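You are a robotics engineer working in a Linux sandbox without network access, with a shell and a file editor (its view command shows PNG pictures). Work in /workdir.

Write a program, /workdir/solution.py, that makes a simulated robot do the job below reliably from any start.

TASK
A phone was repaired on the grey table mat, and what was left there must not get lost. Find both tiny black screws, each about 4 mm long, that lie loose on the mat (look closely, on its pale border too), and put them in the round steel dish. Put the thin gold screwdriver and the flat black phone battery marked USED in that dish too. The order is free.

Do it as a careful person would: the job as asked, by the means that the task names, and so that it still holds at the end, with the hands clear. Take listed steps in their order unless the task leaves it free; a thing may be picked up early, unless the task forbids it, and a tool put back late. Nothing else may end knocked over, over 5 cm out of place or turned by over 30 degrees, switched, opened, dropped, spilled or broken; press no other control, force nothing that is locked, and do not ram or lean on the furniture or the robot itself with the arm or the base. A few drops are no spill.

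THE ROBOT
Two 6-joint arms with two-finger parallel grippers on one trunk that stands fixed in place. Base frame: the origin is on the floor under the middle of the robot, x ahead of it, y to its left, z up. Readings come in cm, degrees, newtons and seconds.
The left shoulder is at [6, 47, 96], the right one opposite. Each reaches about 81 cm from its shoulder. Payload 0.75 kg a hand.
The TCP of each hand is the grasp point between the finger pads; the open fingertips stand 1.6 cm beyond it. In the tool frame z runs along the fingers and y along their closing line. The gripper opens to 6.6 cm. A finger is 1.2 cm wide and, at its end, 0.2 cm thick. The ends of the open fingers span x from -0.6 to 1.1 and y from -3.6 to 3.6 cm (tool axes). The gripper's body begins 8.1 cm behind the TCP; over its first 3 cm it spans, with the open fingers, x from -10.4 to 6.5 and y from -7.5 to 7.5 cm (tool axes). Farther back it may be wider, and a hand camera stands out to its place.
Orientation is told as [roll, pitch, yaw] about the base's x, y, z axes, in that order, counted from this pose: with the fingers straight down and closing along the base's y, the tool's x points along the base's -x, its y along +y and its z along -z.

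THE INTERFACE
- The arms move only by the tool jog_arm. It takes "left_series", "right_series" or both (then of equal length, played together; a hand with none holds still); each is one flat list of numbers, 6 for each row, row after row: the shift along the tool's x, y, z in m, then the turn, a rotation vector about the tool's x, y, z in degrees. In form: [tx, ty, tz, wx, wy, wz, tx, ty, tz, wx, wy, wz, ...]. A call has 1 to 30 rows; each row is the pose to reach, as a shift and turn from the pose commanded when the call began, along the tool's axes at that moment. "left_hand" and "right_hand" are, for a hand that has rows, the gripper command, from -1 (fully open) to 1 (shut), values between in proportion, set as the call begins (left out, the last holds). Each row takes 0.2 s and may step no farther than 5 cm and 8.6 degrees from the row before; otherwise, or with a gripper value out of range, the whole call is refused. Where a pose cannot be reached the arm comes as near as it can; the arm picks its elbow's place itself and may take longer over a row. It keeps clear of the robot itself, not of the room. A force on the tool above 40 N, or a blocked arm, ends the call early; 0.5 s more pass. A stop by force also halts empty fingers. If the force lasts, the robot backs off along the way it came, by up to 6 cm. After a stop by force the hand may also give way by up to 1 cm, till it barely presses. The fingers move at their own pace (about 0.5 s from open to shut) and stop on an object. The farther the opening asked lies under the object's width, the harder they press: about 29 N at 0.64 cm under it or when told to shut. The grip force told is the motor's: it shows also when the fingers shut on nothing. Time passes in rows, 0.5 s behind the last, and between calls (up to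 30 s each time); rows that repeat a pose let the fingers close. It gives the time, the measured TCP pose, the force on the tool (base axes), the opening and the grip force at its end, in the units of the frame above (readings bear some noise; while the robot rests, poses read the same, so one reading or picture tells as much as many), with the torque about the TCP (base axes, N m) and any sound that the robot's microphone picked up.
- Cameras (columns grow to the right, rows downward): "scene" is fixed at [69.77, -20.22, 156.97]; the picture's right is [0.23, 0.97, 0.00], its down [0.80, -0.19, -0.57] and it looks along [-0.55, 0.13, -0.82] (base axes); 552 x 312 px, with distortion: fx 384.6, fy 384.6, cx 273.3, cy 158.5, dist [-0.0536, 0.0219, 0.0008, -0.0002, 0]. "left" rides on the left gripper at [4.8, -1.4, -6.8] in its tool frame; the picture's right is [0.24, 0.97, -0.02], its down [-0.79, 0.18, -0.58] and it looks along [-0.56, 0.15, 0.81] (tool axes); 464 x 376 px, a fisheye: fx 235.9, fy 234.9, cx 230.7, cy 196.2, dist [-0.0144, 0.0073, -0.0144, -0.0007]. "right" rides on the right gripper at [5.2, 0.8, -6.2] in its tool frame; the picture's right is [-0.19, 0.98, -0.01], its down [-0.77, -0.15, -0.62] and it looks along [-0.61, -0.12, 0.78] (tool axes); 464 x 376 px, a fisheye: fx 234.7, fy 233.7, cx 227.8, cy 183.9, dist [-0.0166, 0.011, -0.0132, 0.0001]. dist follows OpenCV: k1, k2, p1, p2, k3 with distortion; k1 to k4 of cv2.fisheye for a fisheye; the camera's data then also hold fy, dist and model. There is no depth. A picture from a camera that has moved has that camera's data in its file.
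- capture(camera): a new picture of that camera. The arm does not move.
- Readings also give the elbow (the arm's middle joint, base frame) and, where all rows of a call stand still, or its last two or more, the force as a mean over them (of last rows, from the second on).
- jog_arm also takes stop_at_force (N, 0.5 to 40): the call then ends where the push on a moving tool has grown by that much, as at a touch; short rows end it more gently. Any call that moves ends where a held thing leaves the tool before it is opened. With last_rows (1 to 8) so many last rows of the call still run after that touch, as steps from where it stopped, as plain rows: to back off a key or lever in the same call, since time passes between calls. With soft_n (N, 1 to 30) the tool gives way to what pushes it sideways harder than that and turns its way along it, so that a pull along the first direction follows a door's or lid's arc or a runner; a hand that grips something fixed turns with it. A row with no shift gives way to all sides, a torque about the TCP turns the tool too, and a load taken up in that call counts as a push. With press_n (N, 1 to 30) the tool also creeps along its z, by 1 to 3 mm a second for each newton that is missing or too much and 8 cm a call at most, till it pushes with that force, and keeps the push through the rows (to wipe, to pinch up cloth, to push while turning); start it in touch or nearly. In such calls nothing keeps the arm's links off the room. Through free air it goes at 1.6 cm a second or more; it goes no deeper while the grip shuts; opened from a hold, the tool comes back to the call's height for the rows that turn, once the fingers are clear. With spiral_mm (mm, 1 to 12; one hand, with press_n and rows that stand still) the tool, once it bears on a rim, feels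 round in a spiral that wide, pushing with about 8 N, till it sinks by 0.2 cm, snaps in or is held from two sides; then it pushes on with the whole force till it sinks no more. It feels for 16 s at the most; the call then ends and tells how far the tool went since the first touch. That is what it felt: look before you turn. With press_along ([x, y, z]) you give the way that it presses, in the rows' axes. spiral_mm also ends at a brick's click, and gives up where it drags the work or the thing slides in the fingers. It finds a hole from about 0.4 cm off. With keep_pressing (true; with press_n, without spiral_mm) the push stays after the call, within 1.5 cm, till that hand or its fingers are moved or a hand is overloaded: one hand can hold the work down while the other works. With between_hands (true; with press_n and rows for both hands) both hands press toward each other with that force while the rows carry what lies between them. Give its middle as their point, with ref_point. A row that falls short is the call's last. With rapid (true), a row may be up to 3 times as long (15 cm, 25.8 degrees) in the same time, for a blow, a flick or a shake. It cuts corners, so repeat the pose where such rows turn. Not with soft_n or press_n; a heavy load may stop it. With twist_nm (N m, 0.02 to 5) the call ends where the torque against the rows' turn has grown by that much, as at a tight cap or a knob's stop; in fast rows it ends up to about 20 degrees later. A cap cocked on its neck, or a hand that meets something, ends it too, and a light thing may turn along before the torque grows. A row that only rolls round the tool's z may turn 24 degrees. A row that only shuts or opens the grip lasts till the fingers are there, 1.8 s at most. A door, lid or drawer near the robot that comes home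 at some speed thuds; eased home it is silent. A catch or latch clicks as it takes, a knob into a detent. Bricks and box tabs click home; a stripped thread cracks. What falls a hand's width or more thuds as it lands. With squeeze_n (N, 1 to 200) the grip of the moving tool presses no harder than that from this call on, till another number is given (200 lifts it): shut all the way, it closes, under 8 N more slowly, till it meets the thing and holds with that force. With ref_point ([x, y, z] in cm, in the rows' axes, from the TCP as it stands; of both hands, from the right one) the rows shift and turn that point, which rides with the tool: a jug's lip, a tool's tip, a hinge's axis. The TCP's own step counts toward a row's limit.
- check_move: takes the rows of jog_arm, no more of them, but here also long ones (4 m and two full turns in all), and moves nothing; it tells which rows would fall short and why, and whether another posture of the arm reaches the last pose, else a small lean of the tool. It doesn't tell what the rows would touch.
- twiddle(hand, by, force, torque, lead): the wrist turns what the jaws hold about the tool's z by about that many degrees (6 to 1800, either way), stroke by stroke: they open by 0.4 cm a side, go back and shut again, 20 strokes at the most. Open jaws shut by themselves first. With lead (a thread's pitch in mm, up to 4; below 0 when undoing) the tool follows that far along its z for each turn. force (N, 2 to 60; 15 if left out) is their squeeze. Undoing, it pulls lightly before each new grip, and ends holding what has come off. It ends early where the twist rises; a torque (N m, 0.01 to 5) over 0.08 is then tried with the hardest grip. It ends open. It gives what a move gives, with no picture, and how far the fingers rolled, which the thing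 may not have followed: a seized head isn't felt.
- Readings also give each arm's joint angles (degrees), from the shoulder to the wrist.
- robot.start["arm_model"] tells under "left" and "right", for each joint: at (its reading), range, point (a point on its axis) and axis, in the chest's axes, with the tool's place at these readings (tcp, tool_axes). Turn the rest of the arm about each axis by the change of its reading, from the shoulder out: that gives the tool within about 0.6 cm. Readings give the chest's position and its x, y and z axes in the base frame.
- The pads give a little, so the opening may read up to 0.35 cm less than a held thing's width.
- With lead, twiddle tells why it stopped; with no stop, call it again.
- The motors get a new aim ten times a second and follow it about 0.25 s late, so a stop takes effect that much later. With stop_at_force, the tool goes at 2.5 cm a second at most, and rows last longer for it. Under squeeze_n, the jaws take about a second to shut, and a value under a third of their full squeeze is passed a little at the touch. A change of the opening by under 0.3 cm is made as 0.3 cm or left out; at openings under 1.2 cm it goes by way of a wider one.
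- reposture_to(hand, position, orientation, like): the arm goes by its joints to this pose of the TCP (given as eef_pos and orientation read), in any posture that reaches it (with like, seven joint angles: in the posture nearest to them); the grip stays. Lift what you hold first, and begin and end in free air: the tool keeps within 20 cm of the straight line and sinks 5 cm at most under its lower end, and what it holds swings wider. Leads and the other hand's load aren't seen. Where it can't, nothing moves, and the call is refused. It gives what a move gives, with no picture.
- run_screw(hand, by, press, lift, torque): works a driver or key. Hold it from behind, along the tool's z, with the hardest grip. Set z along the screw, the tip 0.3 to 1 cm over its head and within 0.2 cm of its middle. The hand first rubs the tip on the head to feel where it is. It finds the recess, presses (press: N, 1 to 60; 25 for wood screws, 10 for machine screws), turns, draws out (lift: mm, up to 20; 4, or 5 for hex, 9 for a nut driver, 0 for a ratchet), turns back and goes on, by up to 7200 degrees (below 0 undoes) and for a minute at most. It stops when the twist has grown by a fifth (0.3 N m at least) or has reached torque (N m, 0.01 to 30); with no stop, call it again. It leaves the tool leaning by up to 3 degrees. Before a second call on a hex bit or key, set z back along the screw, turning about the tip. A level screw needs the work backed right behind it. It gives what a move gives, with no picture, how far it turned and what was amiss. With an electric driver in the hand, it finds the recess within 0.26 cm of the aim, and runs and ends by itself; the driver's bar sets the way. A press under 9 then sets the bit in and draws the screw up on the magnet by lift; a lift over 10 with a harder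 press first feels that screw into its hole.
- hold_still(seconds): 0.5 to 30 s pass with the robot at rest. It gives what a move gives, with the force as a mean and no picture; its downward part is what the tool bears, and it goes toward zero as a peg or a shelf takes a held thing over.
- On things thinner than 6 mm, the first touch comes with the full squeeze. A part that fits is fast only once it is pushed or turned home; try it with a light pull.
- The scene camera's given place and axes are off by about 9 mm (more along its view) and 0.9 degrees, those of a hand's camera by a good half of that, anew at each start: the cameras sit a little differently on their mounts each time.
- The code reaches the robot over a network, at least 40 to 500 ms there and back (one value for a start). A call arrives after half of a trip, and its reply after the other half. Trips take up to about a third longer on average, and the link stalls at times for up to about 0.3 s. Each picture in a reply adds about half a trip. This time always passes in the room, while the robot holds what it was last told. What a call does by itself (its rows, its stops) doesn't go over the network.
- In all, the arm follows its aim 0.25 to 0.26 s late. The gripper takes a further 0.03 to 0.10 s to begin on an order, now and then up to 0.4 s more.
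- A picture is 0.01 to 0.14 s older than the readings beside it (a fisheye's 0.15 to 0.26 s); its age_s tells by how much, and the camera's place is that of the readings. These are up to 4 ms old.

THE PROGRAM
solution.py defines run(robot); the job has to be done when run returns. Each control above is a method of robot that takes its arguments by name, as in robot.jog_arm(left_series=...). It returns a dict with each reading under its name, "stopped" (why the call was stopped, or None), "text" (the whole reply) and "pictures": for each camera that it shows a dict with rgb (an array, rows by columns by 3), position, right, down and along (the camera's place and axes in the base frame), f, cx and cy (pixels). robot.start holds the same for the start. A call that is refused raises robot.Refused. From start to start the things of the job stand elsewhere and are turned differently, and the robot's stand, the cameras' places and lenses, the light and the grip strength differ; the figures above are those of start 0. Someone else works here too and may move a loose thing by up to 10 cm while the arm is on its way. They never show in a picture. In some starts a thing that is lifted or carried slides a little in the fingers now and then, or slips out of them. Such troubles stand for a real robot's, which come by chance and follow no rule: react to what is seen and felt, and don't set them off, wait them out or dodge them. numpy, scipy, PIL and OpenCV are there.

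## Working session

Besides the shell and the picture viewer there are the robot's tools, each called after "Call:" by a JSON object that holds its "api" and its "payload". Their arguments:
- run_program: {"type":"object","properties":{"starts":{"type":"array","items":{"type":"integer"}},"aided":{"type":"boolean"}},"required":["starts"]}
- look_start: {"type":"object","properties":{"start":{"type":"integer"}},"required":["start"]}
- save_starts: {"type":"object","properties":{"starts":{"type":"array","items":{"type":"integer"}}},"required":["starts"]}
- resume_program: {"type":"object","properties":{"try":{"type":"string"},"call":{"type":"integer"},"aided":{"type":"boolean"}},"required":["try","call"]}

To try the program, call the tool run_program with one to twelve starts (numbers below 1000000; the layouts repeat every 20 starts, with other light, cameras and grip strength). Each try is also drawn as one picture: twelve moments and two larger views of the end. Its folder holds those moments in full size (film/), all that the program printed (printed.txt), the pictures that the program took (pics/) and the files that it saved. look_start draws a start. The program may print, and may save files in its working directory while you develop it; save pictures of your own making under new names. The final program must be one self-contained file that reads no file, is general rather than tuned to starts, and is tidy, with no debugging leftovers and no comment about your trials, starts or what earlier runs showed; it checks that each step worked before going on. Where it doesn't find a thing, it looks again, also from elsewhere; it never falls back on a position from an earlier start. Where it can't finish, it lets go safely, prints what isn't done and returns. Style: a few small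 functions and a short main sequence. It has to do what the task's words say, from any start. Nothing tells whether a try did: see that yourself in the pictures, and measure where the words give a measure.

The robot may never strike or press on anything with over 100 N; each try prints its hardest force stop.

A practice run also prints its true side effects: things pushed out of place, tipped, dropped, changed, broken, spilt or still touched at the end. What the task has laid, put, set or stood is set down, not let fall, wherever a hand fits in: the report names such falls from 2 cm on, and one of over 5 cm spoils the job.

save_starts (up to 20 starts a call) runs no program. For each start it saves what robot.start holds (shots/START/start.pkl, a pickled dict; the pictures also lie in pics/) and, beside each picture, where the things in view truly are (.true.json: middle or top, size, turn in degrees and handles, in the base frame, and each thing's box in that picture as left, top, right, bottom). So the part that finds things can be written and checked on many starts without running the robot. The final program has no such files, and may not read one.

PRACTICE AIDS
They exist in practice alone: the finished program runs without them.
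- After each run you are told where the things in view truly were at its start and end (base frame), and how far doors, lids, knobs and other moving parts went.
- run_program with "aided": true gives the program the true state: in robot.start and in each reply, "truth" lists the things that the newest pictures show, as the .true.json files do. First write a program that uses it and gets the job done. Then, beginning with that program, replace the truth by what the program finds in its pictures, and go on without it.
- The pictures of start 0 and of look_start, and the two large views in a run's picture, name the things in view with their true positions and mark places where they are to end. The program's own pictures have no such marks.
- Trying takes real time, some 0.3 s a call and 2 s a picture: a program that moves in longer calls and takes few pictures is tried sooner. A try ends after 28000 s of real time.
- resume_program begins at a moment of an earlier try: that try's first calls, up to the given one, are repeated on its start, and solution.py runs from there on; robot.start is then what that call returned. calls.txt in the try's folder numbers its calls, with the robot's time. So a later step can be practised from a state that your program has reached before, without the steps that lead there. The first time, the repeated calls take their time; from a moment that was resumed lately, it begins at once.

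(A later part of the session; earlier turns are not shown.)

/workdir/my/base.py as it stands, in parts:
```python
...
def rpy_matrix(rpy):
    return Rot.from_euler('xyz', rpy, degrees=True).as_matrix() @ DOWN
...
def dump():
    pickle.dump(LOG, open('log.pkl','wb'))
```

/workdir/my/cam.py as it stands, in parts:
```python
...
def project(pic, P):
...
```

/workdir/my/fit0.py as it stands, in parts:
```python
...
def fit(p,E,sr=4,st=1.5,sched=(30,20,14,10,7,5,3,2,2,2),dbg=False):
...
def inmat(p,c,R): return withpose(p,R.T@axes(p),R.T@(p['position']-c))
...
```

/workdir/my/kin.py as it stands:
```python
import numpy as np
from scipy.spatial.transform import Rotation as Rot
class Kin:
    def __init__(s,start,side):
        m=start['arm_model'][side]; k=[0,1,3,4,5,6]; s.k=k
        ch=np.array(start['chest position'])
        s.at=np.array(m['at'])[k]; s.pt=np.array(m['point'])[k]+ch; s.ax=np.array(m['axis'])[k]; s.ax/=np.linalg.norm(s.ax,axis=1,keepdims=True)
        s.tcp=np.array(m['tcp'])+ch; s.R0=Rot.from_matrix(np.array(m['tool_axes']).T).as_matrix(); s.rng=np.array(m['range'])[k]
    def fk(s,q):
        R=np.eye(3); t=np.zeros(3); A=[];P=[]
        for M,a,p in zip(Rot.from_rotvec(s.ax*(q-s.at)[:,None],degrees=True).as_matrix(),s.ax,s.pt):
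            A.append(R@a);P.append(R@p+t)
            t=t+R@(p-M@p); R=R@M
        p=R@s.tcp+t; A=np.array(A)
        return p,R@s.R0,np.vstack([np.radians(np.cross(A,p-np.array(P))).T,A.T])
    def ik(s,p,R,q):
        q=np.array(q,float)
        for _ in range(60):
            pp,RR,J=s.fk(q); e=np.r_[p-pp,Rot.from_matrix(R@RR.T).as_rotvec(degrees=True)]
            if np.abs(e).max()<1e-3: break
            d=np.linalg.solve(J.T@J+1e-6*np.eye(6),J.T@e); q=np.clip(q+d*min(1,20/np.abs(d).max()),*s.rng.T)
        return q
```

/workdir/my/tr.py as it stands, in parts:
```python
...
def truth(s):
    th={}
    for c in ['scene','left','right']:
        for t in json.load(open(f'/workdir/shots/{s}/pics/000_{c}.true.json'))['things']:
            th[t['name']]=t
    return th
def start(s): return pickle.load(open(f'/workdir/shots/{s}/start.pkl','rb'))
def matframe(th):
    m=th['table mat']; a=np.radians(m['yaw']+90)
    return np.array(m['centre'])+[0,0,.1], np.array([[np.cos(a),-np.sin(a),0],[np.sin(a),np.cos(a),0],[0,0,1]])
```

Call:
{"api": "run_program", "payload": {"starts": [1,13,19], "aided": true}}

```text
start 1: the program ran to its end; ended at 137 s after 116 calls; force stops 0; side effects: none; picture: runs/006_start1/film.png
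truly, at the start (base frame, cm): steel parts dish middle [36.3, 1.0, 79.0], turned 40.0 degrees; precision screwdriver middle [34.7, 17.1, 77.4], turned 128.0 degrees; used phone battery middle [33.9, -13.4, 77.2], turned 161.0 degrees; table mat middle [44.1, 4.8, 76.9], turned -92.0 degrees; red glasses middle [43.4, 25.8, 78.8], turned -61.0 degrees; red glasses left arm middle [43.9, 25.6, 77.6], turned to -0.0 degrees (shut 0.0, open 84.0); red glasses right arm middle [43.7, 26.4, 77.4], turned to -0.0 degrees (shut 0.0, open 84.0); black glasses middle [50.7, 24.0, 78.8], turned -48.0 degrees; green phone middle [55.6, 1.2, 77.5], turned 176.0 degrees; black glasses left arm middle [51.2, 23.9, 77.6], turned to -0.0 degrees (shut 0.0, open 84.0); black glasses right arm middle [50.8, 24.7, 77.5], turned to -0.0 degrees (shut 0.0, open 84.0); black pry stick middle [71.5, -4.6, 77.1], turned -85.0 degrees
truly, at the end (base frame, cm): steel parts dish middle [36.3, 1.1, 79.0], turned 40.0 degrees; precision screwdriver middle [34.7, 17.1, 77.4], turned 128.0 degrees; used phone battery middle [33.9, -13.4, 77.2], turned 161.0 degrees; phone volume rocker middle [51.3, -3.0, 77.6], turned to 0.0 degrees (shut 0.0, open 3.0); phone power button middle [51.6, 0.3, 77.6], slid to -0.0 (shut 0.0, open 0.1); green phone middle [55.6, 1.2, 77.5], turned 176.0 degrees; table mat middle [44.1, 4.8, 76.9], turned -92.0 degrees; black pry stick middle [71.5, -4.6, 77.1], turned -85.0 degrees; charging plug middle [72.5, -25.2, 77.1], turned 64.0 degrees; small dust brush middle [78.3, -9.0, 77.2], turned 109.0 degrees; white sim card middle [76.5, 3.7, 76.9], turned -96.0 degrees; yellow sim card middle [74.9, 7.4, 76.9], turned -140.0 degrees; white charging lead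 middle [77.7, -34.8, 77.4]; red glasses middle [43.5, 25.8, 78.8], turned -61.0 degrees; blue opening pick middle [81.1, 1.8, 76.9], turned -34.0 degrees; red glasses right arm middle [43.7, 26.4, 77.4], turned to -0.0 degrees (shut 0.0, open 84.0)
truly, parts that move: red glasses left arm turns from 0 (shut) to 84 (open) degrees: -0 at the start, -0 to -0 on the way, -0 at the end; red glasses right arm turns from 0 (shut) to 84 (open) degrees: -0 at the start, -0 to -0 on the way, -0 at the end; black glasses left arm turns from 0 (shut) to 84 (open) degrees: -0 at the start, -0 to -0 on the way, -0 at the end; black glasses right arm turns from 0 (shut) to 84 (open) degrees: -0 at the start, -0 to -0 on the way, -0 at the end; screwdriver swivel cap turns from 0 (shut) to 360 (open) degrees: -0 at the start, -0 to -0 on the way, -0 at the end; phone volume rocker turns from 0 (shut) to 3 (open) degrees: 0 at the start, 0 to 0 on the way, 0 at the end; phone power button slides from 0 (shut) to 1 (open) mm: -0 at the start, -0 to -0 on the way, -0 at the end
-1 6.6 0.0; 0 3.3 0.0; 0.5 1.7 0.1; 0.7 0.99 0.0; 1 0.0 19.1;

start 13: the program ran to its end; ended at 165 s after 116 calls; force stops 1, the hardest at 40 N; side effects: none; picture: runs/006_start13/film.png
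truly, at the start (base frame, cm): steel parts dish middle [42.0, -4.2, 78.9], turned -60.0 degrees; precision screwdriver middle [35.0, 11.6, 77.3], turned -176.0 degrees; used phone battery middle [28.2, -20.4, 77.1], turned -134.0 degrees; table mat middle [45.7, 1.9, 76.8], turned -92.0 degrees; red glasses middle [44.9, 22.9, 78.8], turned -61.0 degrees; red glasses left arm middle [45.4, 22.7, 77.5], turned to -0.0 degrees (shut 0.0, open 84.0); red glasses right arm middle [45.1, 23.5, 77.3], turned to -0.0 degrees (shut 0.0, open 84.0); black glasses middle [52.1, 21.2, 78.7], turned -47.0 degrees; black glasses left arm middle [52.7, 21.1, 77.5], turned to -0.0 degrees (shut 0.0, open 84.0); black glasses right arm middle [52.3, 21.9, 77.3], turned to -0.0 degrees (shut 0.0, open 84.0); green phone middle [57.2, -1.6, 77.4], turned 176.0 degrees
truly, at the end (base frame, cm): steel parts dish middle [42.0, -4.1, 78.9], turned -60.0 degrees; tiny screw middle [38.6, -23.6, 77.1], turned 165.0 degrees; precision screwdriver middle [35.0, 11.6, 77.3], turned -176.0 degrees; used phone battery middle [28.2, -20.4, 77.1], turned -134.0 degrees; phone volume rocker middle [53.0, -5.8, 77.5], turned to 0.0 degrees (shut 0.0, open 3.0); phone power button middle [53.2, -2.5, 77.5], slid to -0.0 (shut 0.0, open 0.1); green phone middle [57.3, -1.5, 77.4], turned 176.0 degrees; table mat middle [45.8, 2.0, 76.8], turned -92.0 degrees; black pry stick middle [76.0, -8.3, 77.0], turned -57.0 degrees; charging plug middle [78.7, -22.5, 77.0], turned 28.0 degrees; small dust brush middle [84.9, -15.0, 77.1], turned 110.0 degrees; white charging lead middle [79.6, -35.9, 77.3]; blue opening pick middle [80.8, -1.4, 76.8], turned -90.0 degrees; red glasses middle [44.9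, 22.9, 78.8], turned -61.0 degrees; red glasses right arm middle [45.1, 23.5, 77.3], turned to -0.0 degrees (shut 0.0, open 84.0); red glasses left arm middle [45.4, 22.7, 77.5], turned to -0.0 degrees (shut 0.0, open 84.0)
truly, parts that move: red glasses left arm turns from 0 (shut) to 84 (open) degrees: -0 at the start, -0 to -0 on the way, -0 at the end; red glasses right arm turns from 0 (shut) to 84 (open) degrees: -0 at the start, -0 to -0 on the way, -0 at the end; black glasses left arm turns from 0 (shut) to 84 (open) degrees: -0 at the start, -0 to -0 on the way, -0 at the end; black glasses right arm turns from 0 (shut) to 84 (open) degrees: -0 at the start, -0 to -0 on the way, -0 at the end; screwdriver swivel cap turns from 0 (shut) to 360 (open) degrees: -0 at the start, -0 to -0 on the way, -0 at the end; phone volume rocker turns from 0 (shut) to 3 (open) degrees: -0 at the start, -0 to -0 on the way, 0 at the end; phone power button slides from 0 (shut) to 1 (open) mm: -0 at the start, -0 to -0 on the way, -0 at the end
-1 6.61 0.0; 0 3.31 0.0; 0.5 1.71 0.1; 0.7 0.99 0.1; 1 0.0 17.1;

start 19: the program ran to its end; ended at 164 s after 116 calls; force stops 0; side effects: none; picture: runs/006_start19/film.png
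truly, at the start (base frame, cm): steel parts dish middle [40.8, -6.9, 80.0], turned 14.0 degrees; precision screwdriver middle [35.5, 8.6, 78.3], turned -24.0 degrees; used phone battery middle [32.0, -24.9, 78.1], turned -33.0 degrees; screwdriver swivel cap middle [33.3, 3.6, 78.3], turned to -0.0 degrees (shut 0.0, open 360.0); table mat middle [45.6, -0.7, 77.8], turned -95.0 degrees; red glasses middle [46.1, 20.3, 79.9], turned -64.0 degrees; red glasses left arm middle [46.5, 20.1, 78.6], turned to -0.0 degrees (shut 0.0, open 84.0); red glasses right arm middle [46.3, 20.9, 78.4], turned to -0.0 degrees (shut 0.0, open 84.0); black glasses middle [53.2, 18.1, 79.8], turned -51.0 degrees; black glasses left arm middle [53.7, 18.0, 78.5], turned to -0.0 degrees (shut 0.0, open 84.0); black glasses right arm middle [53.4, 18.8, 78.4], turned to -0.0 degrees (shut 0.0, open 84.0); green phone middle [56.9, -4.9, 78.4], turned 173.0 degrees
truly, at the end (base frame, cm): steel parts dish middle [40.8, -6.9, 80.0], turned 14.0 degrees; precision screwdriver middle [35.5, 8.6, 78.3], turned -24.0 degrees; used phone battery middle [32.0, -24.9, 78.1], turned -33.0 degrees; phone volume rocker middle [52.4, -8.8, 78.5], turned to 0.0 degrees (shut 0.0, open 3.0); phone power button middle [52.8, -5.6, 78.5], slid to -0.0 (shut 0.0, open 0.1); green phone middle [56.9, -4.9, 78.4], turned 173.0 degrees; table mat middle [45.6, -0.7, 77.8], turned -95.0 degrees; black pry stick middle [69.6, -11.1, 78.1], turned -97.0 degrees; small dust brush middle [73.1, -17.9, 78.1], turned 87.0 degrees; charging plug middle [73.3, -29.7, 78.1], turned 86.0 degrees; blue opening pick middle [81.1, -12.6, 77.8], turned -122.0 degrees; white charging lead middle [76.7, -38.9, 78.3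]; red glasses middle [46.1, 20.3, 79.9], turned -64.0 degrees; new phone battery middle [75.2, 6.4, 77.9], turned -93.0 degrees; red glasses right arm middle [46.3, 20.9, 78.4], turned to -0.0 degrees (shut 0.0, open 84.0); red glasses left arm middle [46.5, 20.1, 78.6], turned to -0.0 degrees (shut 0.0, open 84.0)
truly, parts that move: screwdriver swivel cap turns from 0 (shut) to 360 (open) degrees: -0 at the start, -0 to -0 on the way, -0 at the end; red glasses left arm turns from 0 (shut) to 84 (open) degrees: -0 at the start, -0 to -0 on the way, -0 at the end; red glasses right arm turns from 0 (shut) to 84 (open) degrees: -0 at the start, -0 to -0 on the way, -0 at the end; black glasses left arm turns from 0 (shut) to 84 (open) degrees: -0 at the start, -0 to -0 on the way, -0 at the end; black glasses right arm turns from 0 (shut) to 84 (open) degrees: -0 at the start, -0 to -0 on the way, -0 at the end; phone volume rocker turns from 0 (shut) to 3 (open) degrees: -0 at the start, -0 to -0 on the way, 0 at the end; phone power button slides from 0 (shut) to 1 (open) mm: -0 at the start, -0 to -0 on the way, -0 at the end
-1 6.6 0.0; 0 3.3 0.1; 0.5 1.7 0.2; 0.7 1.0 0.1; 1 0.0 16.4;
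```

```bash
cd /workdir/my; cat > t3.py <<'EOF'
from find0 import *
from kin import *
from base import rpy_matrix
np.set_printoptions(suppress=True,linewidth=200)
for s in [1,13]:
    L=pickle.load(open(f'../runs/006_start{s}/log.pkl','rb')); c,R=matframe(truth(s)); k=Kin(start(s),'right')
    qp=None
    for i,l in enumerate(L):
        r=l['r']; q=np.array(r['right_joint angles'])[k.k]; qc=k.ik(l['cp'],l['cR'],q)
        if (l['tag']=='touch') or (s==1 and (i<7 or 32<i<42)) or r['stopped']:
            print(l['tag'],round(l['cp'][2]-c[2],1),(np.array(r['right_eef_pos'])-l['cp']).round(2),round(r['right_eef_pos'][2]-c[2],2),'lag',(qc-q).round(1),'moved',(q-qp).round(1) if qp is not None else '',r['right_ft_force'],r['stopped'] or '')
        qp=q
EOF
python3 t3.py
```

```text
start 35.3 [0. 0. 0.] 35.31 lag [-0.   0.1 -0.   0.   0.  -0. ] moved  [-1.1, -0.9, -0.5] 
calib 19.4 [0.02 0.07 0.61] 20.0 lag [-0.   0.5  0.5  0.  -0.4 -0. ] moved [ -4.    4.9  24.8   2.1 -47.9 -42.1] [0.1, 1.4, 5.7] 
calib 20.3 [ 0.01 -0.21  0.28] 20.59 lag [ 0.3  0.5 -0.3 -0.3 -0.  -0.3] moved [  0.7  15.4 -26.2  -2.6  31.3 -57.8] [-10.7, -11.5, -3.6] 
calib 19.2 [ 0.1  -0.03 -0.98] 18.24 lag [ 0.1 -1.3  0.1  0.2 -0.1 -0. ] moved [  8.1 -11.4  22.6   0.6 -23.3 102.1] [11.8, 14.2, 0.0] 
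calib 23.8 [ 0.19 -0.2   0.21] 24.06 lag [ 0.2  0.7 -0.8  0.2  0.5  0.2] moved [  3.8  31.8 -64.8   2.7  51.8  28.9] [-14.7, -23.7, -8.4] 
calib 23.8 [-0.    0.04 -1.18] 22.58 lag [-0.  -1.2 -0.3  0.1  0.1 -0.1] moved [ -23.1  -21.7   40.7    3.3  -30.  -168.4] [-0.4, 1.3, -6.1] 
calib 23.3 [ 0.18 -0.2   0.25] 23.59 lag [ 0.2  0.5 -0.3  0.3  0.1  0.3] moved [ 16.3   8.7 -15.9 -10.7  19.7 100.2] [-14.7, -19.2, -7.2] 
small 7.9 [ 0.97 -1.52 -0.73] 7.15 lag [  5.2   6.3 -14.3 -10.6  15.3   9.3] moved [ 0.3  0.6 -1.2  0.3  0.1 -2.1] [-15.8, -11.5, 2.1] 
small 8.1 [ 0.99 -1.37 -0.57] 7.53 lag [  5.1   7.  -15.4 -10.7  16.4   9.7] moved [ 0.4  0.6 -1.9 -0.1  0.3  0.7] [-17.5, -13.0, 0.4] 
small 8.1 [ 1.13 -0.84 -0.84] 7.25 lag [  4.8   5.9 -13.6 -10.4  16.    9.3] moved [-0.2  0.1  0.2 -0.6  0.8  0.4] [5.2, 3.7, 2.5] 
small 8.7 [ 0.72 -1.49 -2.77] 5.89 lag [  5.1   3.3 -12.4 -10.7  14.3  10.1] moved [-0.1 -0.3  3.3  1.6 -1.7 -0.4] [19.6, 13.2, -4.8] 
small 7.4 [ 0.89 -1.   -0.57] 6.86 lag [  4.7   6.8 -15.  -10.7  15.9   9.3] moved [-0.4  2.8 -7.2 -1.   2.6  0.8] [-18.8, -10.1, -0.5] 
small 8.6 [ 0.8  -1.36 -2.75] 5.86 lag [  5.1   2.8 -11.7 -11.4  14.6  10.1] moved [ 0.  -4.1  9.9  0.3 -7.1 -1.9] [19.0, 11.8, -4.3] 
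small 8.1 [ 0.89 -1.52 -1.95] 6.13 lag [  5.3   4.1 -12.6 -11.2  14.8  10.1] moved [ 0.8 -0.2 -0.2  0.5  1.3 -1. ] [-6.7, -4.6, -4.0] 
small 8.2 [ 0.84 -1.05 -0.79] 7.4 lag [  4.9   6.3 -14.3 -11.1  15.8   9.9] moved [-1.5  1.4 -5.3 -0.4  4.   1.5] [-18.3, -10.2, 0.4] 
small 7.9 [ 1.16 -0.97 -0.66] 7.19 lag [  4.9   5.1 -11.8 -10.8  14.3   9.5] moved [-0.1  0.1  0.3  0.3 -1.3 -0.9] [5.7, 3.2, 3.8] 
touch 4.5 [ 1.11 -0.76 -0.52] 3.98 lag [  4.7   4.6 -10.8 -11.4  13.6  10.5] moved [ 0.7  2.7 -2.1 -0.4 -2.   1.1] [-14.9, -10.0, 3.3] 
touch 4.2 [ 1.19 -0.65 -0.6 ] 3.6 lag [  4.6   4.2 -10.3 -11.4  13.5  10.5] moved [ 0.1  0.6 -0.3  0.  -0.3  0. ] [-14.7, -10.7, 4.2] 
touch 3.9 [ 1.23 -0.54 -0.58] 3.32 lag [  4.6   4.  -10.  -11.4  13.4  10.5] moved [ 0.   0.4 -0.2  0.  -0.3  0. ] [-16.8, -11.4, 2.8] 
touch 3.6 [ 1.15 -0.48 -0.52] 3.08 lag [  4.5   4.   -9.8 -11.4  13.   10.4] moved [ 0.1  0.3 -0.1  0.   0.   0.1] [-15.2, -10.2, 2.9] 
touch 3.3 [ 1.1  -0.39 -0.54] 2.76 lag [  4.4   3.8  -9.7 -11.4  13.   10.4] moved [ 0.1  0.4  0.   0.  -0.3  0. ] [-13.3, -9.7, 3.5] 
touch 3.0 [ 1.15 -0.36 -0.59] 2.41 lag [  4.4   3.7  -9.3 -11.4  12.7  10.4] moved [ 0.   0.4 -0.3  0.  -0.1  0. ] [-14.7, -10.3, 4.1] 
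touch 2.7 [ 1.12 -0.29 -0.58] 2.12 lag [  4.3   3.5  -9.1 -11.4  12.7  10.4] moved [ 0.1  0.4 -0.1  0.  -0.3  0. ] [-14.8, -11.3, 3.9] 
touch 2.4 [ 1.2  -0.26 -0.58] 1.82 lag [  4.3   3.4  -8.9 -11.4  12.5  10.4] moved [ 0.   0.4 -0.1  0.  -0.2  0. ] [-16.2, -10.3, 4.4] 
touch 2.1 [ 1.24 -0.15 -0.3 ] 1.8 lag [  4.2   3.5  -8.5 -11.4  12.3  10.4] moved [ 0.1  0.2 -0.3  0.  -0.1  0. ] [-16.0, -10.9, 7.1] 
touch 1.8 [ 1.29 -0.1  -0.01] 1.79 lag [  4.2   3.7  -8.4 -11.5  12.1  10.4] moved [ 0.   0.   0.   0.1 -0.2  0. ] [-16.8, -12.0, 10.2] 
touch 1.5 [1.37 0.   0.29] 1.79 lag [  4.2   3.9  -8.  -11.5  11.9  10.3] moved [ 0.   0.1 -0.3  0.  -0.1  0.1] [-18.1, -13.4, 13.7] 
touch 1.2 [1.41 0.03 0.58] 1.78 lag [  4.2   4.1  -7.9 -11.5  11.6  10.3] moved [ 0.   0.1 -0.1  0.  -0.1  0. ] [-18.4, -13.5, 14.1] 
touch 0.9 [1.52 0.09 0.84] 1.74 lag [  4.2   4.2  -7.6 -11.5  11.3  10.3] moved [ 0.   0.2 -0.2  0.   0.   0. ] [-18.8, -15.2, 17.0] 
touch 0.6 [1.68 0.24 1.15] 1.75 lag [  4.1   4.3  -7.1 -11.5  11.1  10.1] moved [ 0.1  0.2 -0.5  0.  -0.1  0.2] [-21.1, -16.4, 19.8] 
touch 0.3 [1.7  0.25 1.43] 1.73 lag [  4.1   4.4  -7.  -11.5  10.7  10.1] moved [0.  0.1 0.  0.  0.  0. ] [-22.4, -17.5, 24.1] 
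touch 4.5 [-0.4  -1.06 -0.06] 4.44 lag [  3.    6.7 -13.5  -7.2  13.2   2.1] moved [ 0.7  2.4 -2.2 -1.2 -2.3  1.5] [-9.6, -5.8, 4.8] 
touch 4.2 [-0.41 -0.95 -0.07] 4.13 lag [  2.9   6.6 -13.4  -7.2  13.3   2.1] moved [ 0.1  0.4  0.   0.  -0.4  0. ] [-8.4, -6.6, 4.3] 
touch 3.9 [-0.4  -0.89 -0.13] 3.77 lag [  2.8   6.4 -13.2  -7.2  13.3   2.1] moved [ 0.1  0.4  0.   0.  -0.4  0. ] [-10.3, -6.9, 4.1] 
touch 3.6 [-0.39 -0.88 -0.08] 3.52 lag [  2.8   6.3 -13.1  -7.3  13.2   2.1] moved [ 0.   0.3  0.   0.1 -0.3  0. ] [-8.9, -5.6, 3.4] 
touch 3.3 [-0.47 -0.77 -0.16] 3.14 lag [  2.7   6.2 -13.   -7.3  13.1   2.1] moved [ 0.1  0.4  0.   0.  -0.3  0. ] [-9.4, -6.7, 4.0] 
touch 3.0 [-0.48 -0.79 -0.22] 2.78 lag [  2.7   6.1 -12.9  -7.3  13.1   2.1] moved [ 0.   0.4  0.   0.  -0.3  0. ] [-14.5, -9.4, 4.0] 
touch 2.7 [-0.48 -0.75 -0.16] 2.54 lag [  2.6   6.1 -12.8  -7.3  12.9   2.1] moved [ 0.1  0.2  0.   0.  -0.2  0. ] [-14.0, -9.6, 4.1] 
touch 2.4 [-0.5  -0.73 -0.21] 2.19 lag [  2.6   6.  -12.7  -7.3  12.8   2.1] moved [ 0.   0.4  0.   0.  -0.2  0. ] [-17.4, -11.4, 4.9] 
touch 2.1 [-0.45 -0.74 -0.26] 1.84 lag [  2.6   5.9 -12.6  -7.4  12.9   2.1] moved [ 0.   0.4 -0.1  0.1 -0.5  0. ] [-16.4, -10.6, 5.0] 
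touch 1.8 [-0.43 -0.69 -0.02] 1.78 lag [  2.6   6.  -12.5  -7.4  12.7   2.1] moved [ 0.   0.1  0.   0.  -0.1  0. ] [-19.4, -11.8, 7.6] 
touch 1.5 [-0.34 -0.59  0.26] 1.76 lag [  2.6   6.1 -12.1  -7.4  12.3   2.1] moved [ 0.   0.2 -0.3  0.   0.   0. ] [-20.7, -13.6, 11.2] 
touch 1.2 [-0.32 -0.57  0.54] 1.74 lag [  2.6   6.4 -12.1  -7.4  12.1   2.1] moved [ 0.   0.   0.   0.  -0.1  0. ] [-21.3, -13.9, 14.0] 
touch 0.9 [-0.25 -0.5   0.84] 1.74 lag [  2.6   6.5 -11.7  -7.4  11.8   2.1] moved [ 0.   0.2 -0.3  0.   0.   0. ] [-21.8, -15.0, 16.1] 
touch 0.6 [-0.22 -0.48  1.12] 1.72 lag [  2.6   6.8 -11.7  -7.4  11.5   2.1] moved [ 0.   0.   0.   0.  -0.1  0. ] [-21.9, -14.9, 23.2] 
touch 0.3 [-0.11 -0.39  1.52] 1.82 lag [  2.6   7.1 -11.5  -7.5  11.4   2.1] moved [ 0.   0.  -0.1  0.1 -0.2  0. ] [9.8, 6.1, 1.3] stopped in row 1 (right hand): the force on the tool passed its limit at 40 N (the readings are from after the stop); the commanded pose is now the measured one
```

```bash
cd /workdir/my; cat > t3.py <<'EOF'
from find0 import *
from kin import *
from base import rpy_matrix
np.set_printoptions(suppress=True,linewidth=200)
for s in [1,19]:
    L=pickle.load(open(f'../runs/006_start{s}/log.pkl','rb')); c,R=matframe(truth(s)); k=Kin(start(s),'right')
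    keys=set(L[1]['r']); qp=0
    for i,l in enumerate(L[1:28]):
        r=l['r']; q=np.array(r['right_joint angles'])[k.k]; qc=k.ik(l['cp'],l['cR'],q)
        extra=[x for x in r['text'].split('\n') if not x.startswith(('left_','right_','time','chest','right joints'))]
        if s==1 or extra: print(i,round(q[2]),(qc-q).round(1),np.sign(q-qp).astype(int),extra)
        qp=q
EOF
python3 t3.py
```

```text
0 95 [-0.   0.5  0.5  0.  -0.4 -0. ] [1 1 1 1 1 1] []
1 69 [ 0.3  0.5 -0.3 -0.3 -0.  -0.3] [ 1  1 -1 -1  1 -1] []
2 91 [ 0.1 -1.3  0.1  0.2 -0.1 -0. ] [ 1 -1  1  1 -1  1] []
3 27 [ 0.2  0.7 -0.8  0.2  0.5  0.2] [ 1  1 -1  1  1  1] []
4 67 [-0.  -1.2 -0.3  0.1  0.1 -0.1] [-1 -1  1  1 -1 -1] []
5 51 [ 0.2  0.5 -0.3  0.3  0.1  0.3] [ 1  1 -1 -1  1  1] []
6 14 [ 1.  -0.1  0.7 -0.4 -1.3  7.5] [ 1  1 -1  1  1  1] ['right hand out of reach, approached as far as the arm can: row 12 (row 12: the arm is stretched; short by 1.1 cm and 7.0 degrees)']
7 58 [ 1.5 -4.9  5.5  1.4 -3.3  7.9] [-1 -1  1  1 -1 -1] []
8 52 [ 1.8 -2.6  4.2 -0.9 -4.1  7.7] [ 1  1 -1  1 -1  1] []
9 21 [ 4.8  3.8  0.6 -5.3  4.4  4.3] [ 1  1 -1 -1  1  1] ['right hand out of reach, approached as far as the arm can: row 2 (row 2: the arm is stretched; short by 1.7 cm and 6.0 degrees)']
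10 55 [  4.6  18.  -32.8  -4.7  23.7   4.1] [ 1 -1  1 -1 -1 -1] []
11 79 [  6.5  11.  -21.9  -7.6  17.   12.1] [-1 -1  1  1 -1 -1] []
12 80 [  8.   10.7 -22.3  -8.6  18.7  10.4] [-1 -1  1 -1  1 -1] []
13 92 [  7.7   6.4 -14.6 -12.3  12.6  16.8] [-1 -1  1  1 -1 -1] []
14 81 [  7.3   9.8 -18.8  -7.2  18.3   9.5] [ 1  1 -1 -1  1  1] []
15 104 [  8.1   7.6 -16.8  -7.3  19.    9.4] [ 1 -1  1 -1 -1  1] []
16 69 [  5.4  19.8 -32.9  -7.2  23.6   7.3] [ 1  1 -1  1  1  1] []
17 83 [  7.4   7.5 -16.6 -10.1  14.8  13.8] [-1 -1  1  1  1 -1] []
18 85 [  8.3   8.9 -19.7  -9.2  19.3   7.3] [ 1 -1  1 -1 -1 -1] []
19 88 [  7.1   9.7 -18.9  -6.8  19.2   7.1] [ 1 -1  1 -1  1  1] []
20 103 [  8.4   5.3 -14.7 -11.6  12.8  17.3] [-1 -1  1  1 -1  0] []
21 74 [  5.   19.4 -30.8  -4.7  23.4   2.6] [ 1  1 -1 -1  1  1] []
22 59 [  7.9  18.6 -37.5  -9.1  23.9  14.3] [-1  1 -1  1  1 -1] []
23 111 [  8.6   4.5 -13.9 -11.7  18.7  13.1] [ 1 -1  1 -1 -1  1] []
24 105 [  7.6   8.1 -15.8 -13.   16.4  15.7] [ 1  1 -1  1  1  1] []
25 78 [  8.4   9.8 -20.5 -11.3  18.8   9.5] [-1  1 -1 -1  1 -1] []
26 66 [  5.1   5.8 -12.6 -10.6  14.9   9.6] [ 1  1 -1  1 -1  1] []
9 18 [ 1.7 -0.5  4.4 -2.3 -1.9 -1.5] [ 1  1 -1 -1  1  1] ['right hand out of reach, approached as far as the arm can: row 3 (row 3: the arm is stretched; short by 1.7 cm and 6.0 degrees)']
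```

```bash
cd /workdir/my; cat > t3.py <<'EOF'
from find0 import *
from kin import *
from base import rpy_matrix
from scipy.optimize import least_squares
np.set_printoptions(suppress=True,linewidth=200)
for s in [1,13,19]:
    L=pickle.load(open(f'../runs/006_start{s}/log.pkl','rb')); c,R=matframe(truth(s)); k=Kin(start(s),'right')
    last=max(i for i,l in enumerate(L) if 'out of reach' in l['r']['text'])
    L=[l for l in L[last:] if l['tag']!='up' and not(l['tag']=='touch' and l['r']['right_eef_pos'][2]<c[2]+2.3)]
    Q=np.array([k.ik(np.array(l['r']['right_eef_pos']),rpy_matrix(l['r']['right_orientation']),np.array(l['r']['right_joint angles'])[k.k]) for l in L])
    dq=np.diff(Q,axis=0); L=L[1:]; Q=Q[1:]; JI=[np.linalg.inv(k.fk(q)[2]) for q in Q]
    def lags(x):
        D=Rot.from_rotvec(x[:3],degrees=True).as_matrix()
        return np.array([Ji@np.r_[D@(l['cp']-c)+c+x[3:6]-l['r']['right_eef_pos'],Rot.from_matrix(D@l['cR']@rpy_matrix(l['r']['right_orientation']).T).as_rotvec(degrees=True)] for l,Ji in zip(L,JI)])
    f=lambda x:((lags(x)-np.sign(dq)*x[6:12]-[0,x[12],x[13],0,0,0])*(np.abs(dq)>.15)).ravel()
    x=least_squares(f,np.zeros(14),loss='soft_l1',f_scale=.1).x; G=lags(x)
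    print(s,len(L),x[6:].round(2),f(x).reshape(-1,6).std(0).round(2))
    if s==19:
        for l,g,d in list(zip(L,G,dq))[-22:]: print(l['tag'],g.round(2),d.round(1))
EOF
python3 t3.py
cat > t4.py <<'EOF'
from find0 import *
from kin import *
from base import rpy_matrix
np.set_printoptions(suppress=True,linewidth=200)
D={}
for s in [1,13,19]:
    L=pickle.load(open(f'../runs/006_start{s}/log.pkl','rb')); c,R=matframe(truth(s)); k=Kin(start(s),'right')
    D[s]=[]; qp=0
    for l in L[1:27]:
        q,sc,d=fit(inmat(l['pic'],c,R),E); jq=np.array(l['r']['right_joint angles'])[k.k]
        if d and d['n']>130 and d['sd'][:3].max()<.2: D[s].append((l,d,jq,np.sign(jq-qp)))
        qp=jq
pickle.dump(D,open('calib.pkl','wb'))
for l,d,q,sg in D[19]: print(q.round(0),sg,d['n'],d['x'].round(1))
EOF
python3 t4.py
```

```text
1 57 [ 0.17  1.03  0.46  0.18  0.23  0.28 -1.02 -0.18] [0.07 0.43 0.28 0.18 0.24 0.19]
13 58 [ 0.16  1.16  0.49  0.13  0.26  0.21 -1.05 -0.28] [0.06 0.27 0.29 0.18 0.21 0.15]
19 59 [ 0.16  1.14  0.55  0.13  0.16  0.15 -1.55  0.09] [0.08 0.29 0.31 0.15 0.24 0.19]
small [-0.19 -1.98  0.68  0.2  -0.31 -0.09] [-1.6 -0.   0.7  0.9 -2.1 -3.3]
small [-0.17 -2.71  0.88  0.07 -0.38  0.27] [-0.2 -0.   1.1  0.6 -0.1  0.7]
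small [-0.22 -2.22  1.01 -0.14 -0.96 -0.12] [-0.3  0.   0.1 -0.8 -1.  -0.4]
small [ 0.21 -0.44 -0.49  0.18  0.08  0.09] [ 0.9  0.1 -2.3 -0.1  2.7  3.6]
small [-0.1  -0.83 -0.02  0.16 -0.22 -0.18] [-1.8  1.4 -2.4  1.3  0.2 -3. ]
small [ 0.14 -1.55  0.48 -0.15  0.3   0.21] [ 1.5 -0.   0.5 -0.6  0.2  0.8]
small [ 0.3  -1.95  0.89 -0.45 -0.5   0.37] [ 0.1  0.   0.6 -1.2  0.2  0.7]
small [-0.18 -2.45  0.4   0.12 -0.04 -0.46] [-0.4 -0.   0.   1.2  0.2 -0.8]
small [ 0.18 -1.44 -0.45 -0.18 -0.17  0.35] [ 0.9  0.  -0.2 -0.7  0.   0.5]
small [-0.2  -3.11  0.64  0.3  -0.11 -0.55] [-0.7 -0.9  3.9  1.7 -3.3 -2.1]
small [-0.06 -2.53 -0.47 -0.22  0.56  0.3 ] [-0.1 -0.  -1.8 -2.   2.   1.2]
small [-0.17 -1.56 -0.05  0.09  0.06 -0.33] [-0.2 -0.  -0.6 -0.   2.1 -0.1]
small [ 0.18 -3.12  0.8  -0.02 -0.44  0.08] [ 0.1 -0.4  3.1  0.1 -4.4  0.8]
small [-0.18 -3.12  0.13  0.11 -0.09 -0.3 ] [-0.3  0.  -0.8  1.8  1.3 -2.5]
touch [ 0.16 -0.2   0.08  0.02  0.02 -0.01] [ 0.5  1.8 -0.5 -0.9 -3.8  1.2]
touch [ 0.15 -0.32  0.    0.05  0.09 -0.03] [ 0.   0.4  0.1 -0.  -0.4  0. ]
touch [ 0.16 -0.52  0.1   0.03 -0.04 -0.03] [ 0.   0.5 -0.1  0.  -0.2 -0. ]
touch [ 0.17 -0.34  0.08  0.05  0.02 -0.02] [ 0.   0.1  0.  -0.  -0.4 -0. ]
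touch [ 0.2  -0.43  0.23  0.05 -0.04  0.01] [-0.   0.4 -0.1  0.  -0.3 -0. ]
touch [ 0.2  -0.35  0.21  0.12 -0.   -0.12] [ 0.   0.3  0.  -0.1 -0.4  0.1]
touch [ 0.2  -0.36  0.15  0.12  0.07 -0.12] [ 0.   0.3  0.1  0.  -0.4 -0. ]
touch [ 0.21 -0.43  0.24  0.05 -0.04  0.01] [ 0.   0.4 -0.1  0.1 -0.2 -0.1]
[ 40.   5. 103.   3.  56.   1.] [1. 1. 1. 1. 1. 1.] 252 [ 0.7 -0.8  2.1  0.3 -0.3 -0.1]
[ 42.  20.  78.  -2.  85. -55.] [ 1.  1. -1. -1.  1. -1.] 302 [ 1.2 -0.3  2.2  0.2 -0.2 -0.4]
[50.  9. 99.  1. 64. 47.] [ 1. -1.  1.  1. -1.  1.] 230 [ 1.1 -0.9  2.1 -0.1 -0.4 -0.2]
[ 30.  19.  74.   6.  85. -93.] [-1. -1.  1.  1. -1. -1.] 284 [ 1.  -0.9  2.1  0.1  0.  -0.3]
[ 58.  37.  45.  -1.  97. 110.] [ 1.  1. -1.  1. -1.  1.] 278 [ 0.8 -0.5  2.3 -0.4 -0.2 -0.2]
[46. 24. 67. 10. 86. 77.] [ 1.  1. -1.  1. -1.  1.] 269 [ 1.3 -0.7  2.  -0.2 -0.3 -0.1]
[42. 22. 79. 12. 80. 61.] [-1. -1.  1.  1. -1. -1.] 214 [ 1.3 -0.8  1.9 -0.1 -0.4 -0.1]
[ 32.  16.  94.  17.  66. -69.] [-1. -1.  1.  1. -1.  1.] 253 [ 1.1 -1.1  1.9  0.4 -0.1 -0.3]
[ 36.  20.  83.  -1.  88. -59.] [ 1.  1. -1. -1.  1.  1.] 311 [ 1.3 -0.2  2.1  0.3 -0.1 -0.4]
[ 44.   6. 103.  -6.  72. -23.] [ 1. -1.  1. -1. -1.  1.] 212 [ 0.9  0.1  2.3  0.5 -0.1 -0.1]
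[52. 27. 67.  1. 75. 94.] [ 1.  1. -1.  1.  1.  1.] 276 [ 0.8 -0.9  2.2 -0.4 -0.2 -0.1]
[ 30.  21.  85.  12.  76. -76.] [-1. -1.  1.  1.  1. -1.] 267 [ 1.2 -0.9  2.   0.3 -0.1 -0.3]
[ 44.  15.  89.  -8.  77. -24.] [ 1. -1.  1. -1.  1.  1.] 214 [ 1.  -0.   2.5  0.3 -0.3 -0.2]
[ 57.  23.  72.  -9.  84. 100.] [ 1.  1. -1. -1.  1.  1.] 251 [ 0.6 -0.4  2.4 -0.4 -0.2 -0.1]
[ 26.  28.  62.  15.  91. -97.] [-1.  1. -1.  1.  1. -1.] 282 [ 1.1 -1.2  2.   0.2  0.  -0.3]
[ 42.   6. 106.   5.  53.   6.] [ 1.  1. -1.  1.  1.  1.] 231 [ 0.7 -0.8  2.   0.3 -0.3 -0.1]
[ 28.  18.  80.  -2.  74. -92.] [-1.  1. -1. -1.  1. -1.] 266 [ 0.6 -0.9  2.2  0.1  0.  -0.2]
```

```bash
cd /workdir/my; cat > t5.py <<'EOF'
from find0 import *
from kin import *
np.set_printoptions(suppress=True,linewidth=200)
D=pickle.load(open('calib.pkl','rb'))
for s,rows in D.items():
  c,R=matframe(truth(s)); k=Kin(start(s),'right')
  for mode in ('const','offs','offs+back','offs+back+base'):
    A=[];Y=[]
    for l,d,q,sg in rows:
        p,Rt,J=k.fk(q); cam=l['pic']['position']
        Jc=np.vstack([J[3:],J[:3]+np.radians(np.cross(J[3:].T,cam-p)).T])
        mount=np.block([[Rt,0*Rt],[0*Rt,Rt]])
        base=np.block([[np.eye(3),0*Rt],[np.radians(np.cross(np.eye(3),cam-c)).T,np.eye(3)]])
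        cols=[mount*[.4,.4,.4,.3,.3,.3]]
        if mode=='const' or 'base' in mode: cols.append(base*[3,3,3,1,1,1])
        else: cols.append(base*[0,0,.3,.03,.03,.03])
        if 'offs' in mode: cols.append(Jc*3)
        if 'back' in mode: cols.append(Jc*sg*.5)
        A.append(np.hstack(cols)); Y.append(np.r_[R@d['x'][:3],R@d['x'][3:]])
    A=np.vstack(A);Y=np.hstack(Y); w=np.tile(1/np.array([.15,.15,.15,.08,.08,.08]),len(rows))
    x=np.linalg.solve((A.T*w**2)@A+np.eye(A.shape[1]),(A.T*w**2)@Y)
    print(s,len(rows),mode,(Y-A@x).reshape(-1,6).std(0).round(2),(x[12:18]*3).round(1),(x[18:]*.5).round(2))
EOF
python3 t5.py
python3 -c "
import pickle,cv2,numpy as np
L=pickle.load(open('../runs/006_start19/log.pkl','rb'))
ims=[l['pic']['rgb'] for l in L if l['tag'] in('finger','touch') and 'pic' in l]
ims=[ims[i] for i in (0,1,2,3,4,-1)]
cv2.imwrite('a.png',np.vstack([np.hstack(ims[i*3:i*3+3]) for i in range(2)])[:,:,::-1])"
```

```text
1 19 const [0.11 0.15 0.18 0.08 0.07 0.1 ] [] []
1 19 offs [0.09 0.13 0.11 0.09 0.04 0.08] [-0.5 -0.4  0.5  0.9 -0.3 -1.7] []
1 19 offs+back [0.08 0.13 0.1  0.09 0.04 0.07] [-0.5 -0.4  0.5  0.9 -0.3 -1.7] [-0.01 -0.02 -0.04 -0.01  0.01 -0.04]
1 19 offs+back+base [0.09 0.13 0.08 0.08 0.05 0.05] [-0.3  0.2  0.1  0.6 -0.4 -1.6] [-0.04 -0.   -0.02 -0.01  0.02 -0.06]
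13 13 const [0.09 0.26 0.18 0.08 0.05 0.14] [] []
13 13 offs [0.1  0.16 0.07 0.08 0.06 0.08] [-0.3  0.2 -0.2 -0.5  0.8  1.9] []
13 13 offs+back [0.1  0.15 0.07 0.08 0.06 0.08] [-0.3  0.2 -0.2 -0.5  0.8  1.9] [ 0.    0.01  0.01  0.   -0.01  0.03]
13 13 offs+back+base [0.1  0.15 0.04 0.08 0.06 0.06] [-0.2  0.9  0.  -0.7  0.7  1.7] [ 0.01  0.   -0.01  0.01 -0.    0.04]
19 17 const [0.12 0.18 0.14 0.1  0.07 0.13] [] []
19 17 offs [0.08 0.17 0.06 0.12 0.06 0.09] [-0.1 -0.5  0.6  0.3 -1.2 -2.4] []
19 17 offs+back [0.07 0.18 0.06 0.12 0.06 0.09] [-0.1 -0.5  0.7  0.3 -1.2 -2.4] [ 0.02 -0.02 -0.07  0.   -0.04 -0.  ]
19 17 offs+back+base [0.09 0.15 0.06 0.09 0.06 0.05] [ 0.   1.  -0.6  0.2 -1.  -2.2] [-0.06  0.   -0.01 -0.   -0.01 -0.06]
```

View /workdir/my/a.png

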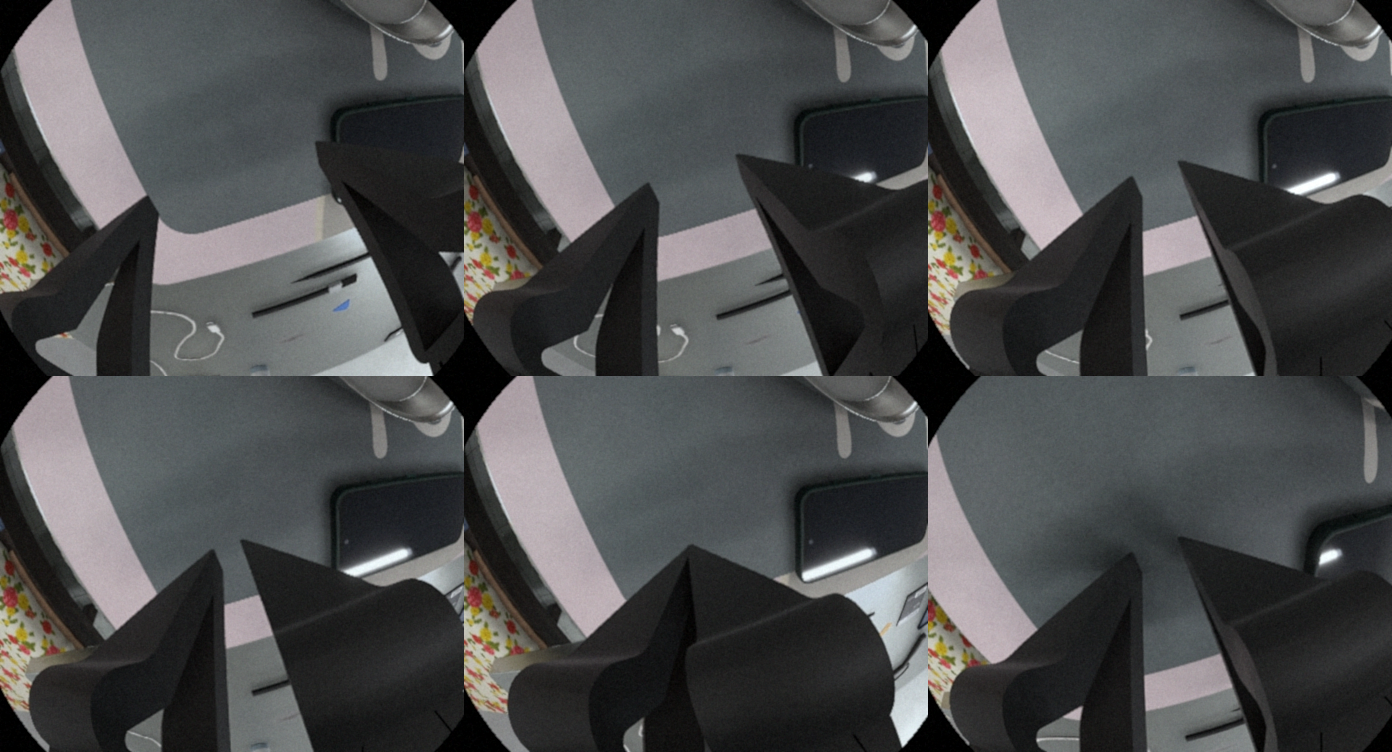

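```bash
cd /workdir
cd my; cat > t6.py <<'EOF'
from find0 import *
from base import rpy_matrix
def intool(p,r,side): return inmat(p,np.array(r[side+'_eef_pos']),rpy_matrix(r[side+'_orientation']))
if __name__=='__main__':
  T=[]
  for s,side,sg in [(14,'right',1),(14,'right',-1),(4,'left',1),(4,'left',-1),(16,'right',-1)]:
    d=start(s); p=intool(d['pictures'][side],d,side)
    Z,X=np.meshgrid(np.arange(-8,3,.025),np.arange(-3,4,.025),indexing='ij')
    uv=project(p,np.dstack([X,0*X+3.3*sg,Z])).astype(np.float32)
    im=cv2.remap(((p['rgb']/255)**.6*255).astype(np.uint8),uv,None,cv2.INTER_CUBIC)
    im[::40,::2]=[255,0,0]; im[::2,::40]=[255,0,0]; im[320]=im[:,120]=[0,255,0]
    T.append(im)
  cv2.imwrite('a.png',np.hstack(T)[:,:,::-1])
  P=np.array([intool(start(s)['pictures'][k],start(s),k)['position'] for s in range(40) for k in('left','right')]); print(np.abs(P).min(0),np.abs(P).max(0))
EOF
python3 t6.py
```

```text
[4.29287169 0.7645166  6.20005499] [5.7169871  2.12551206 6.93910018]
```

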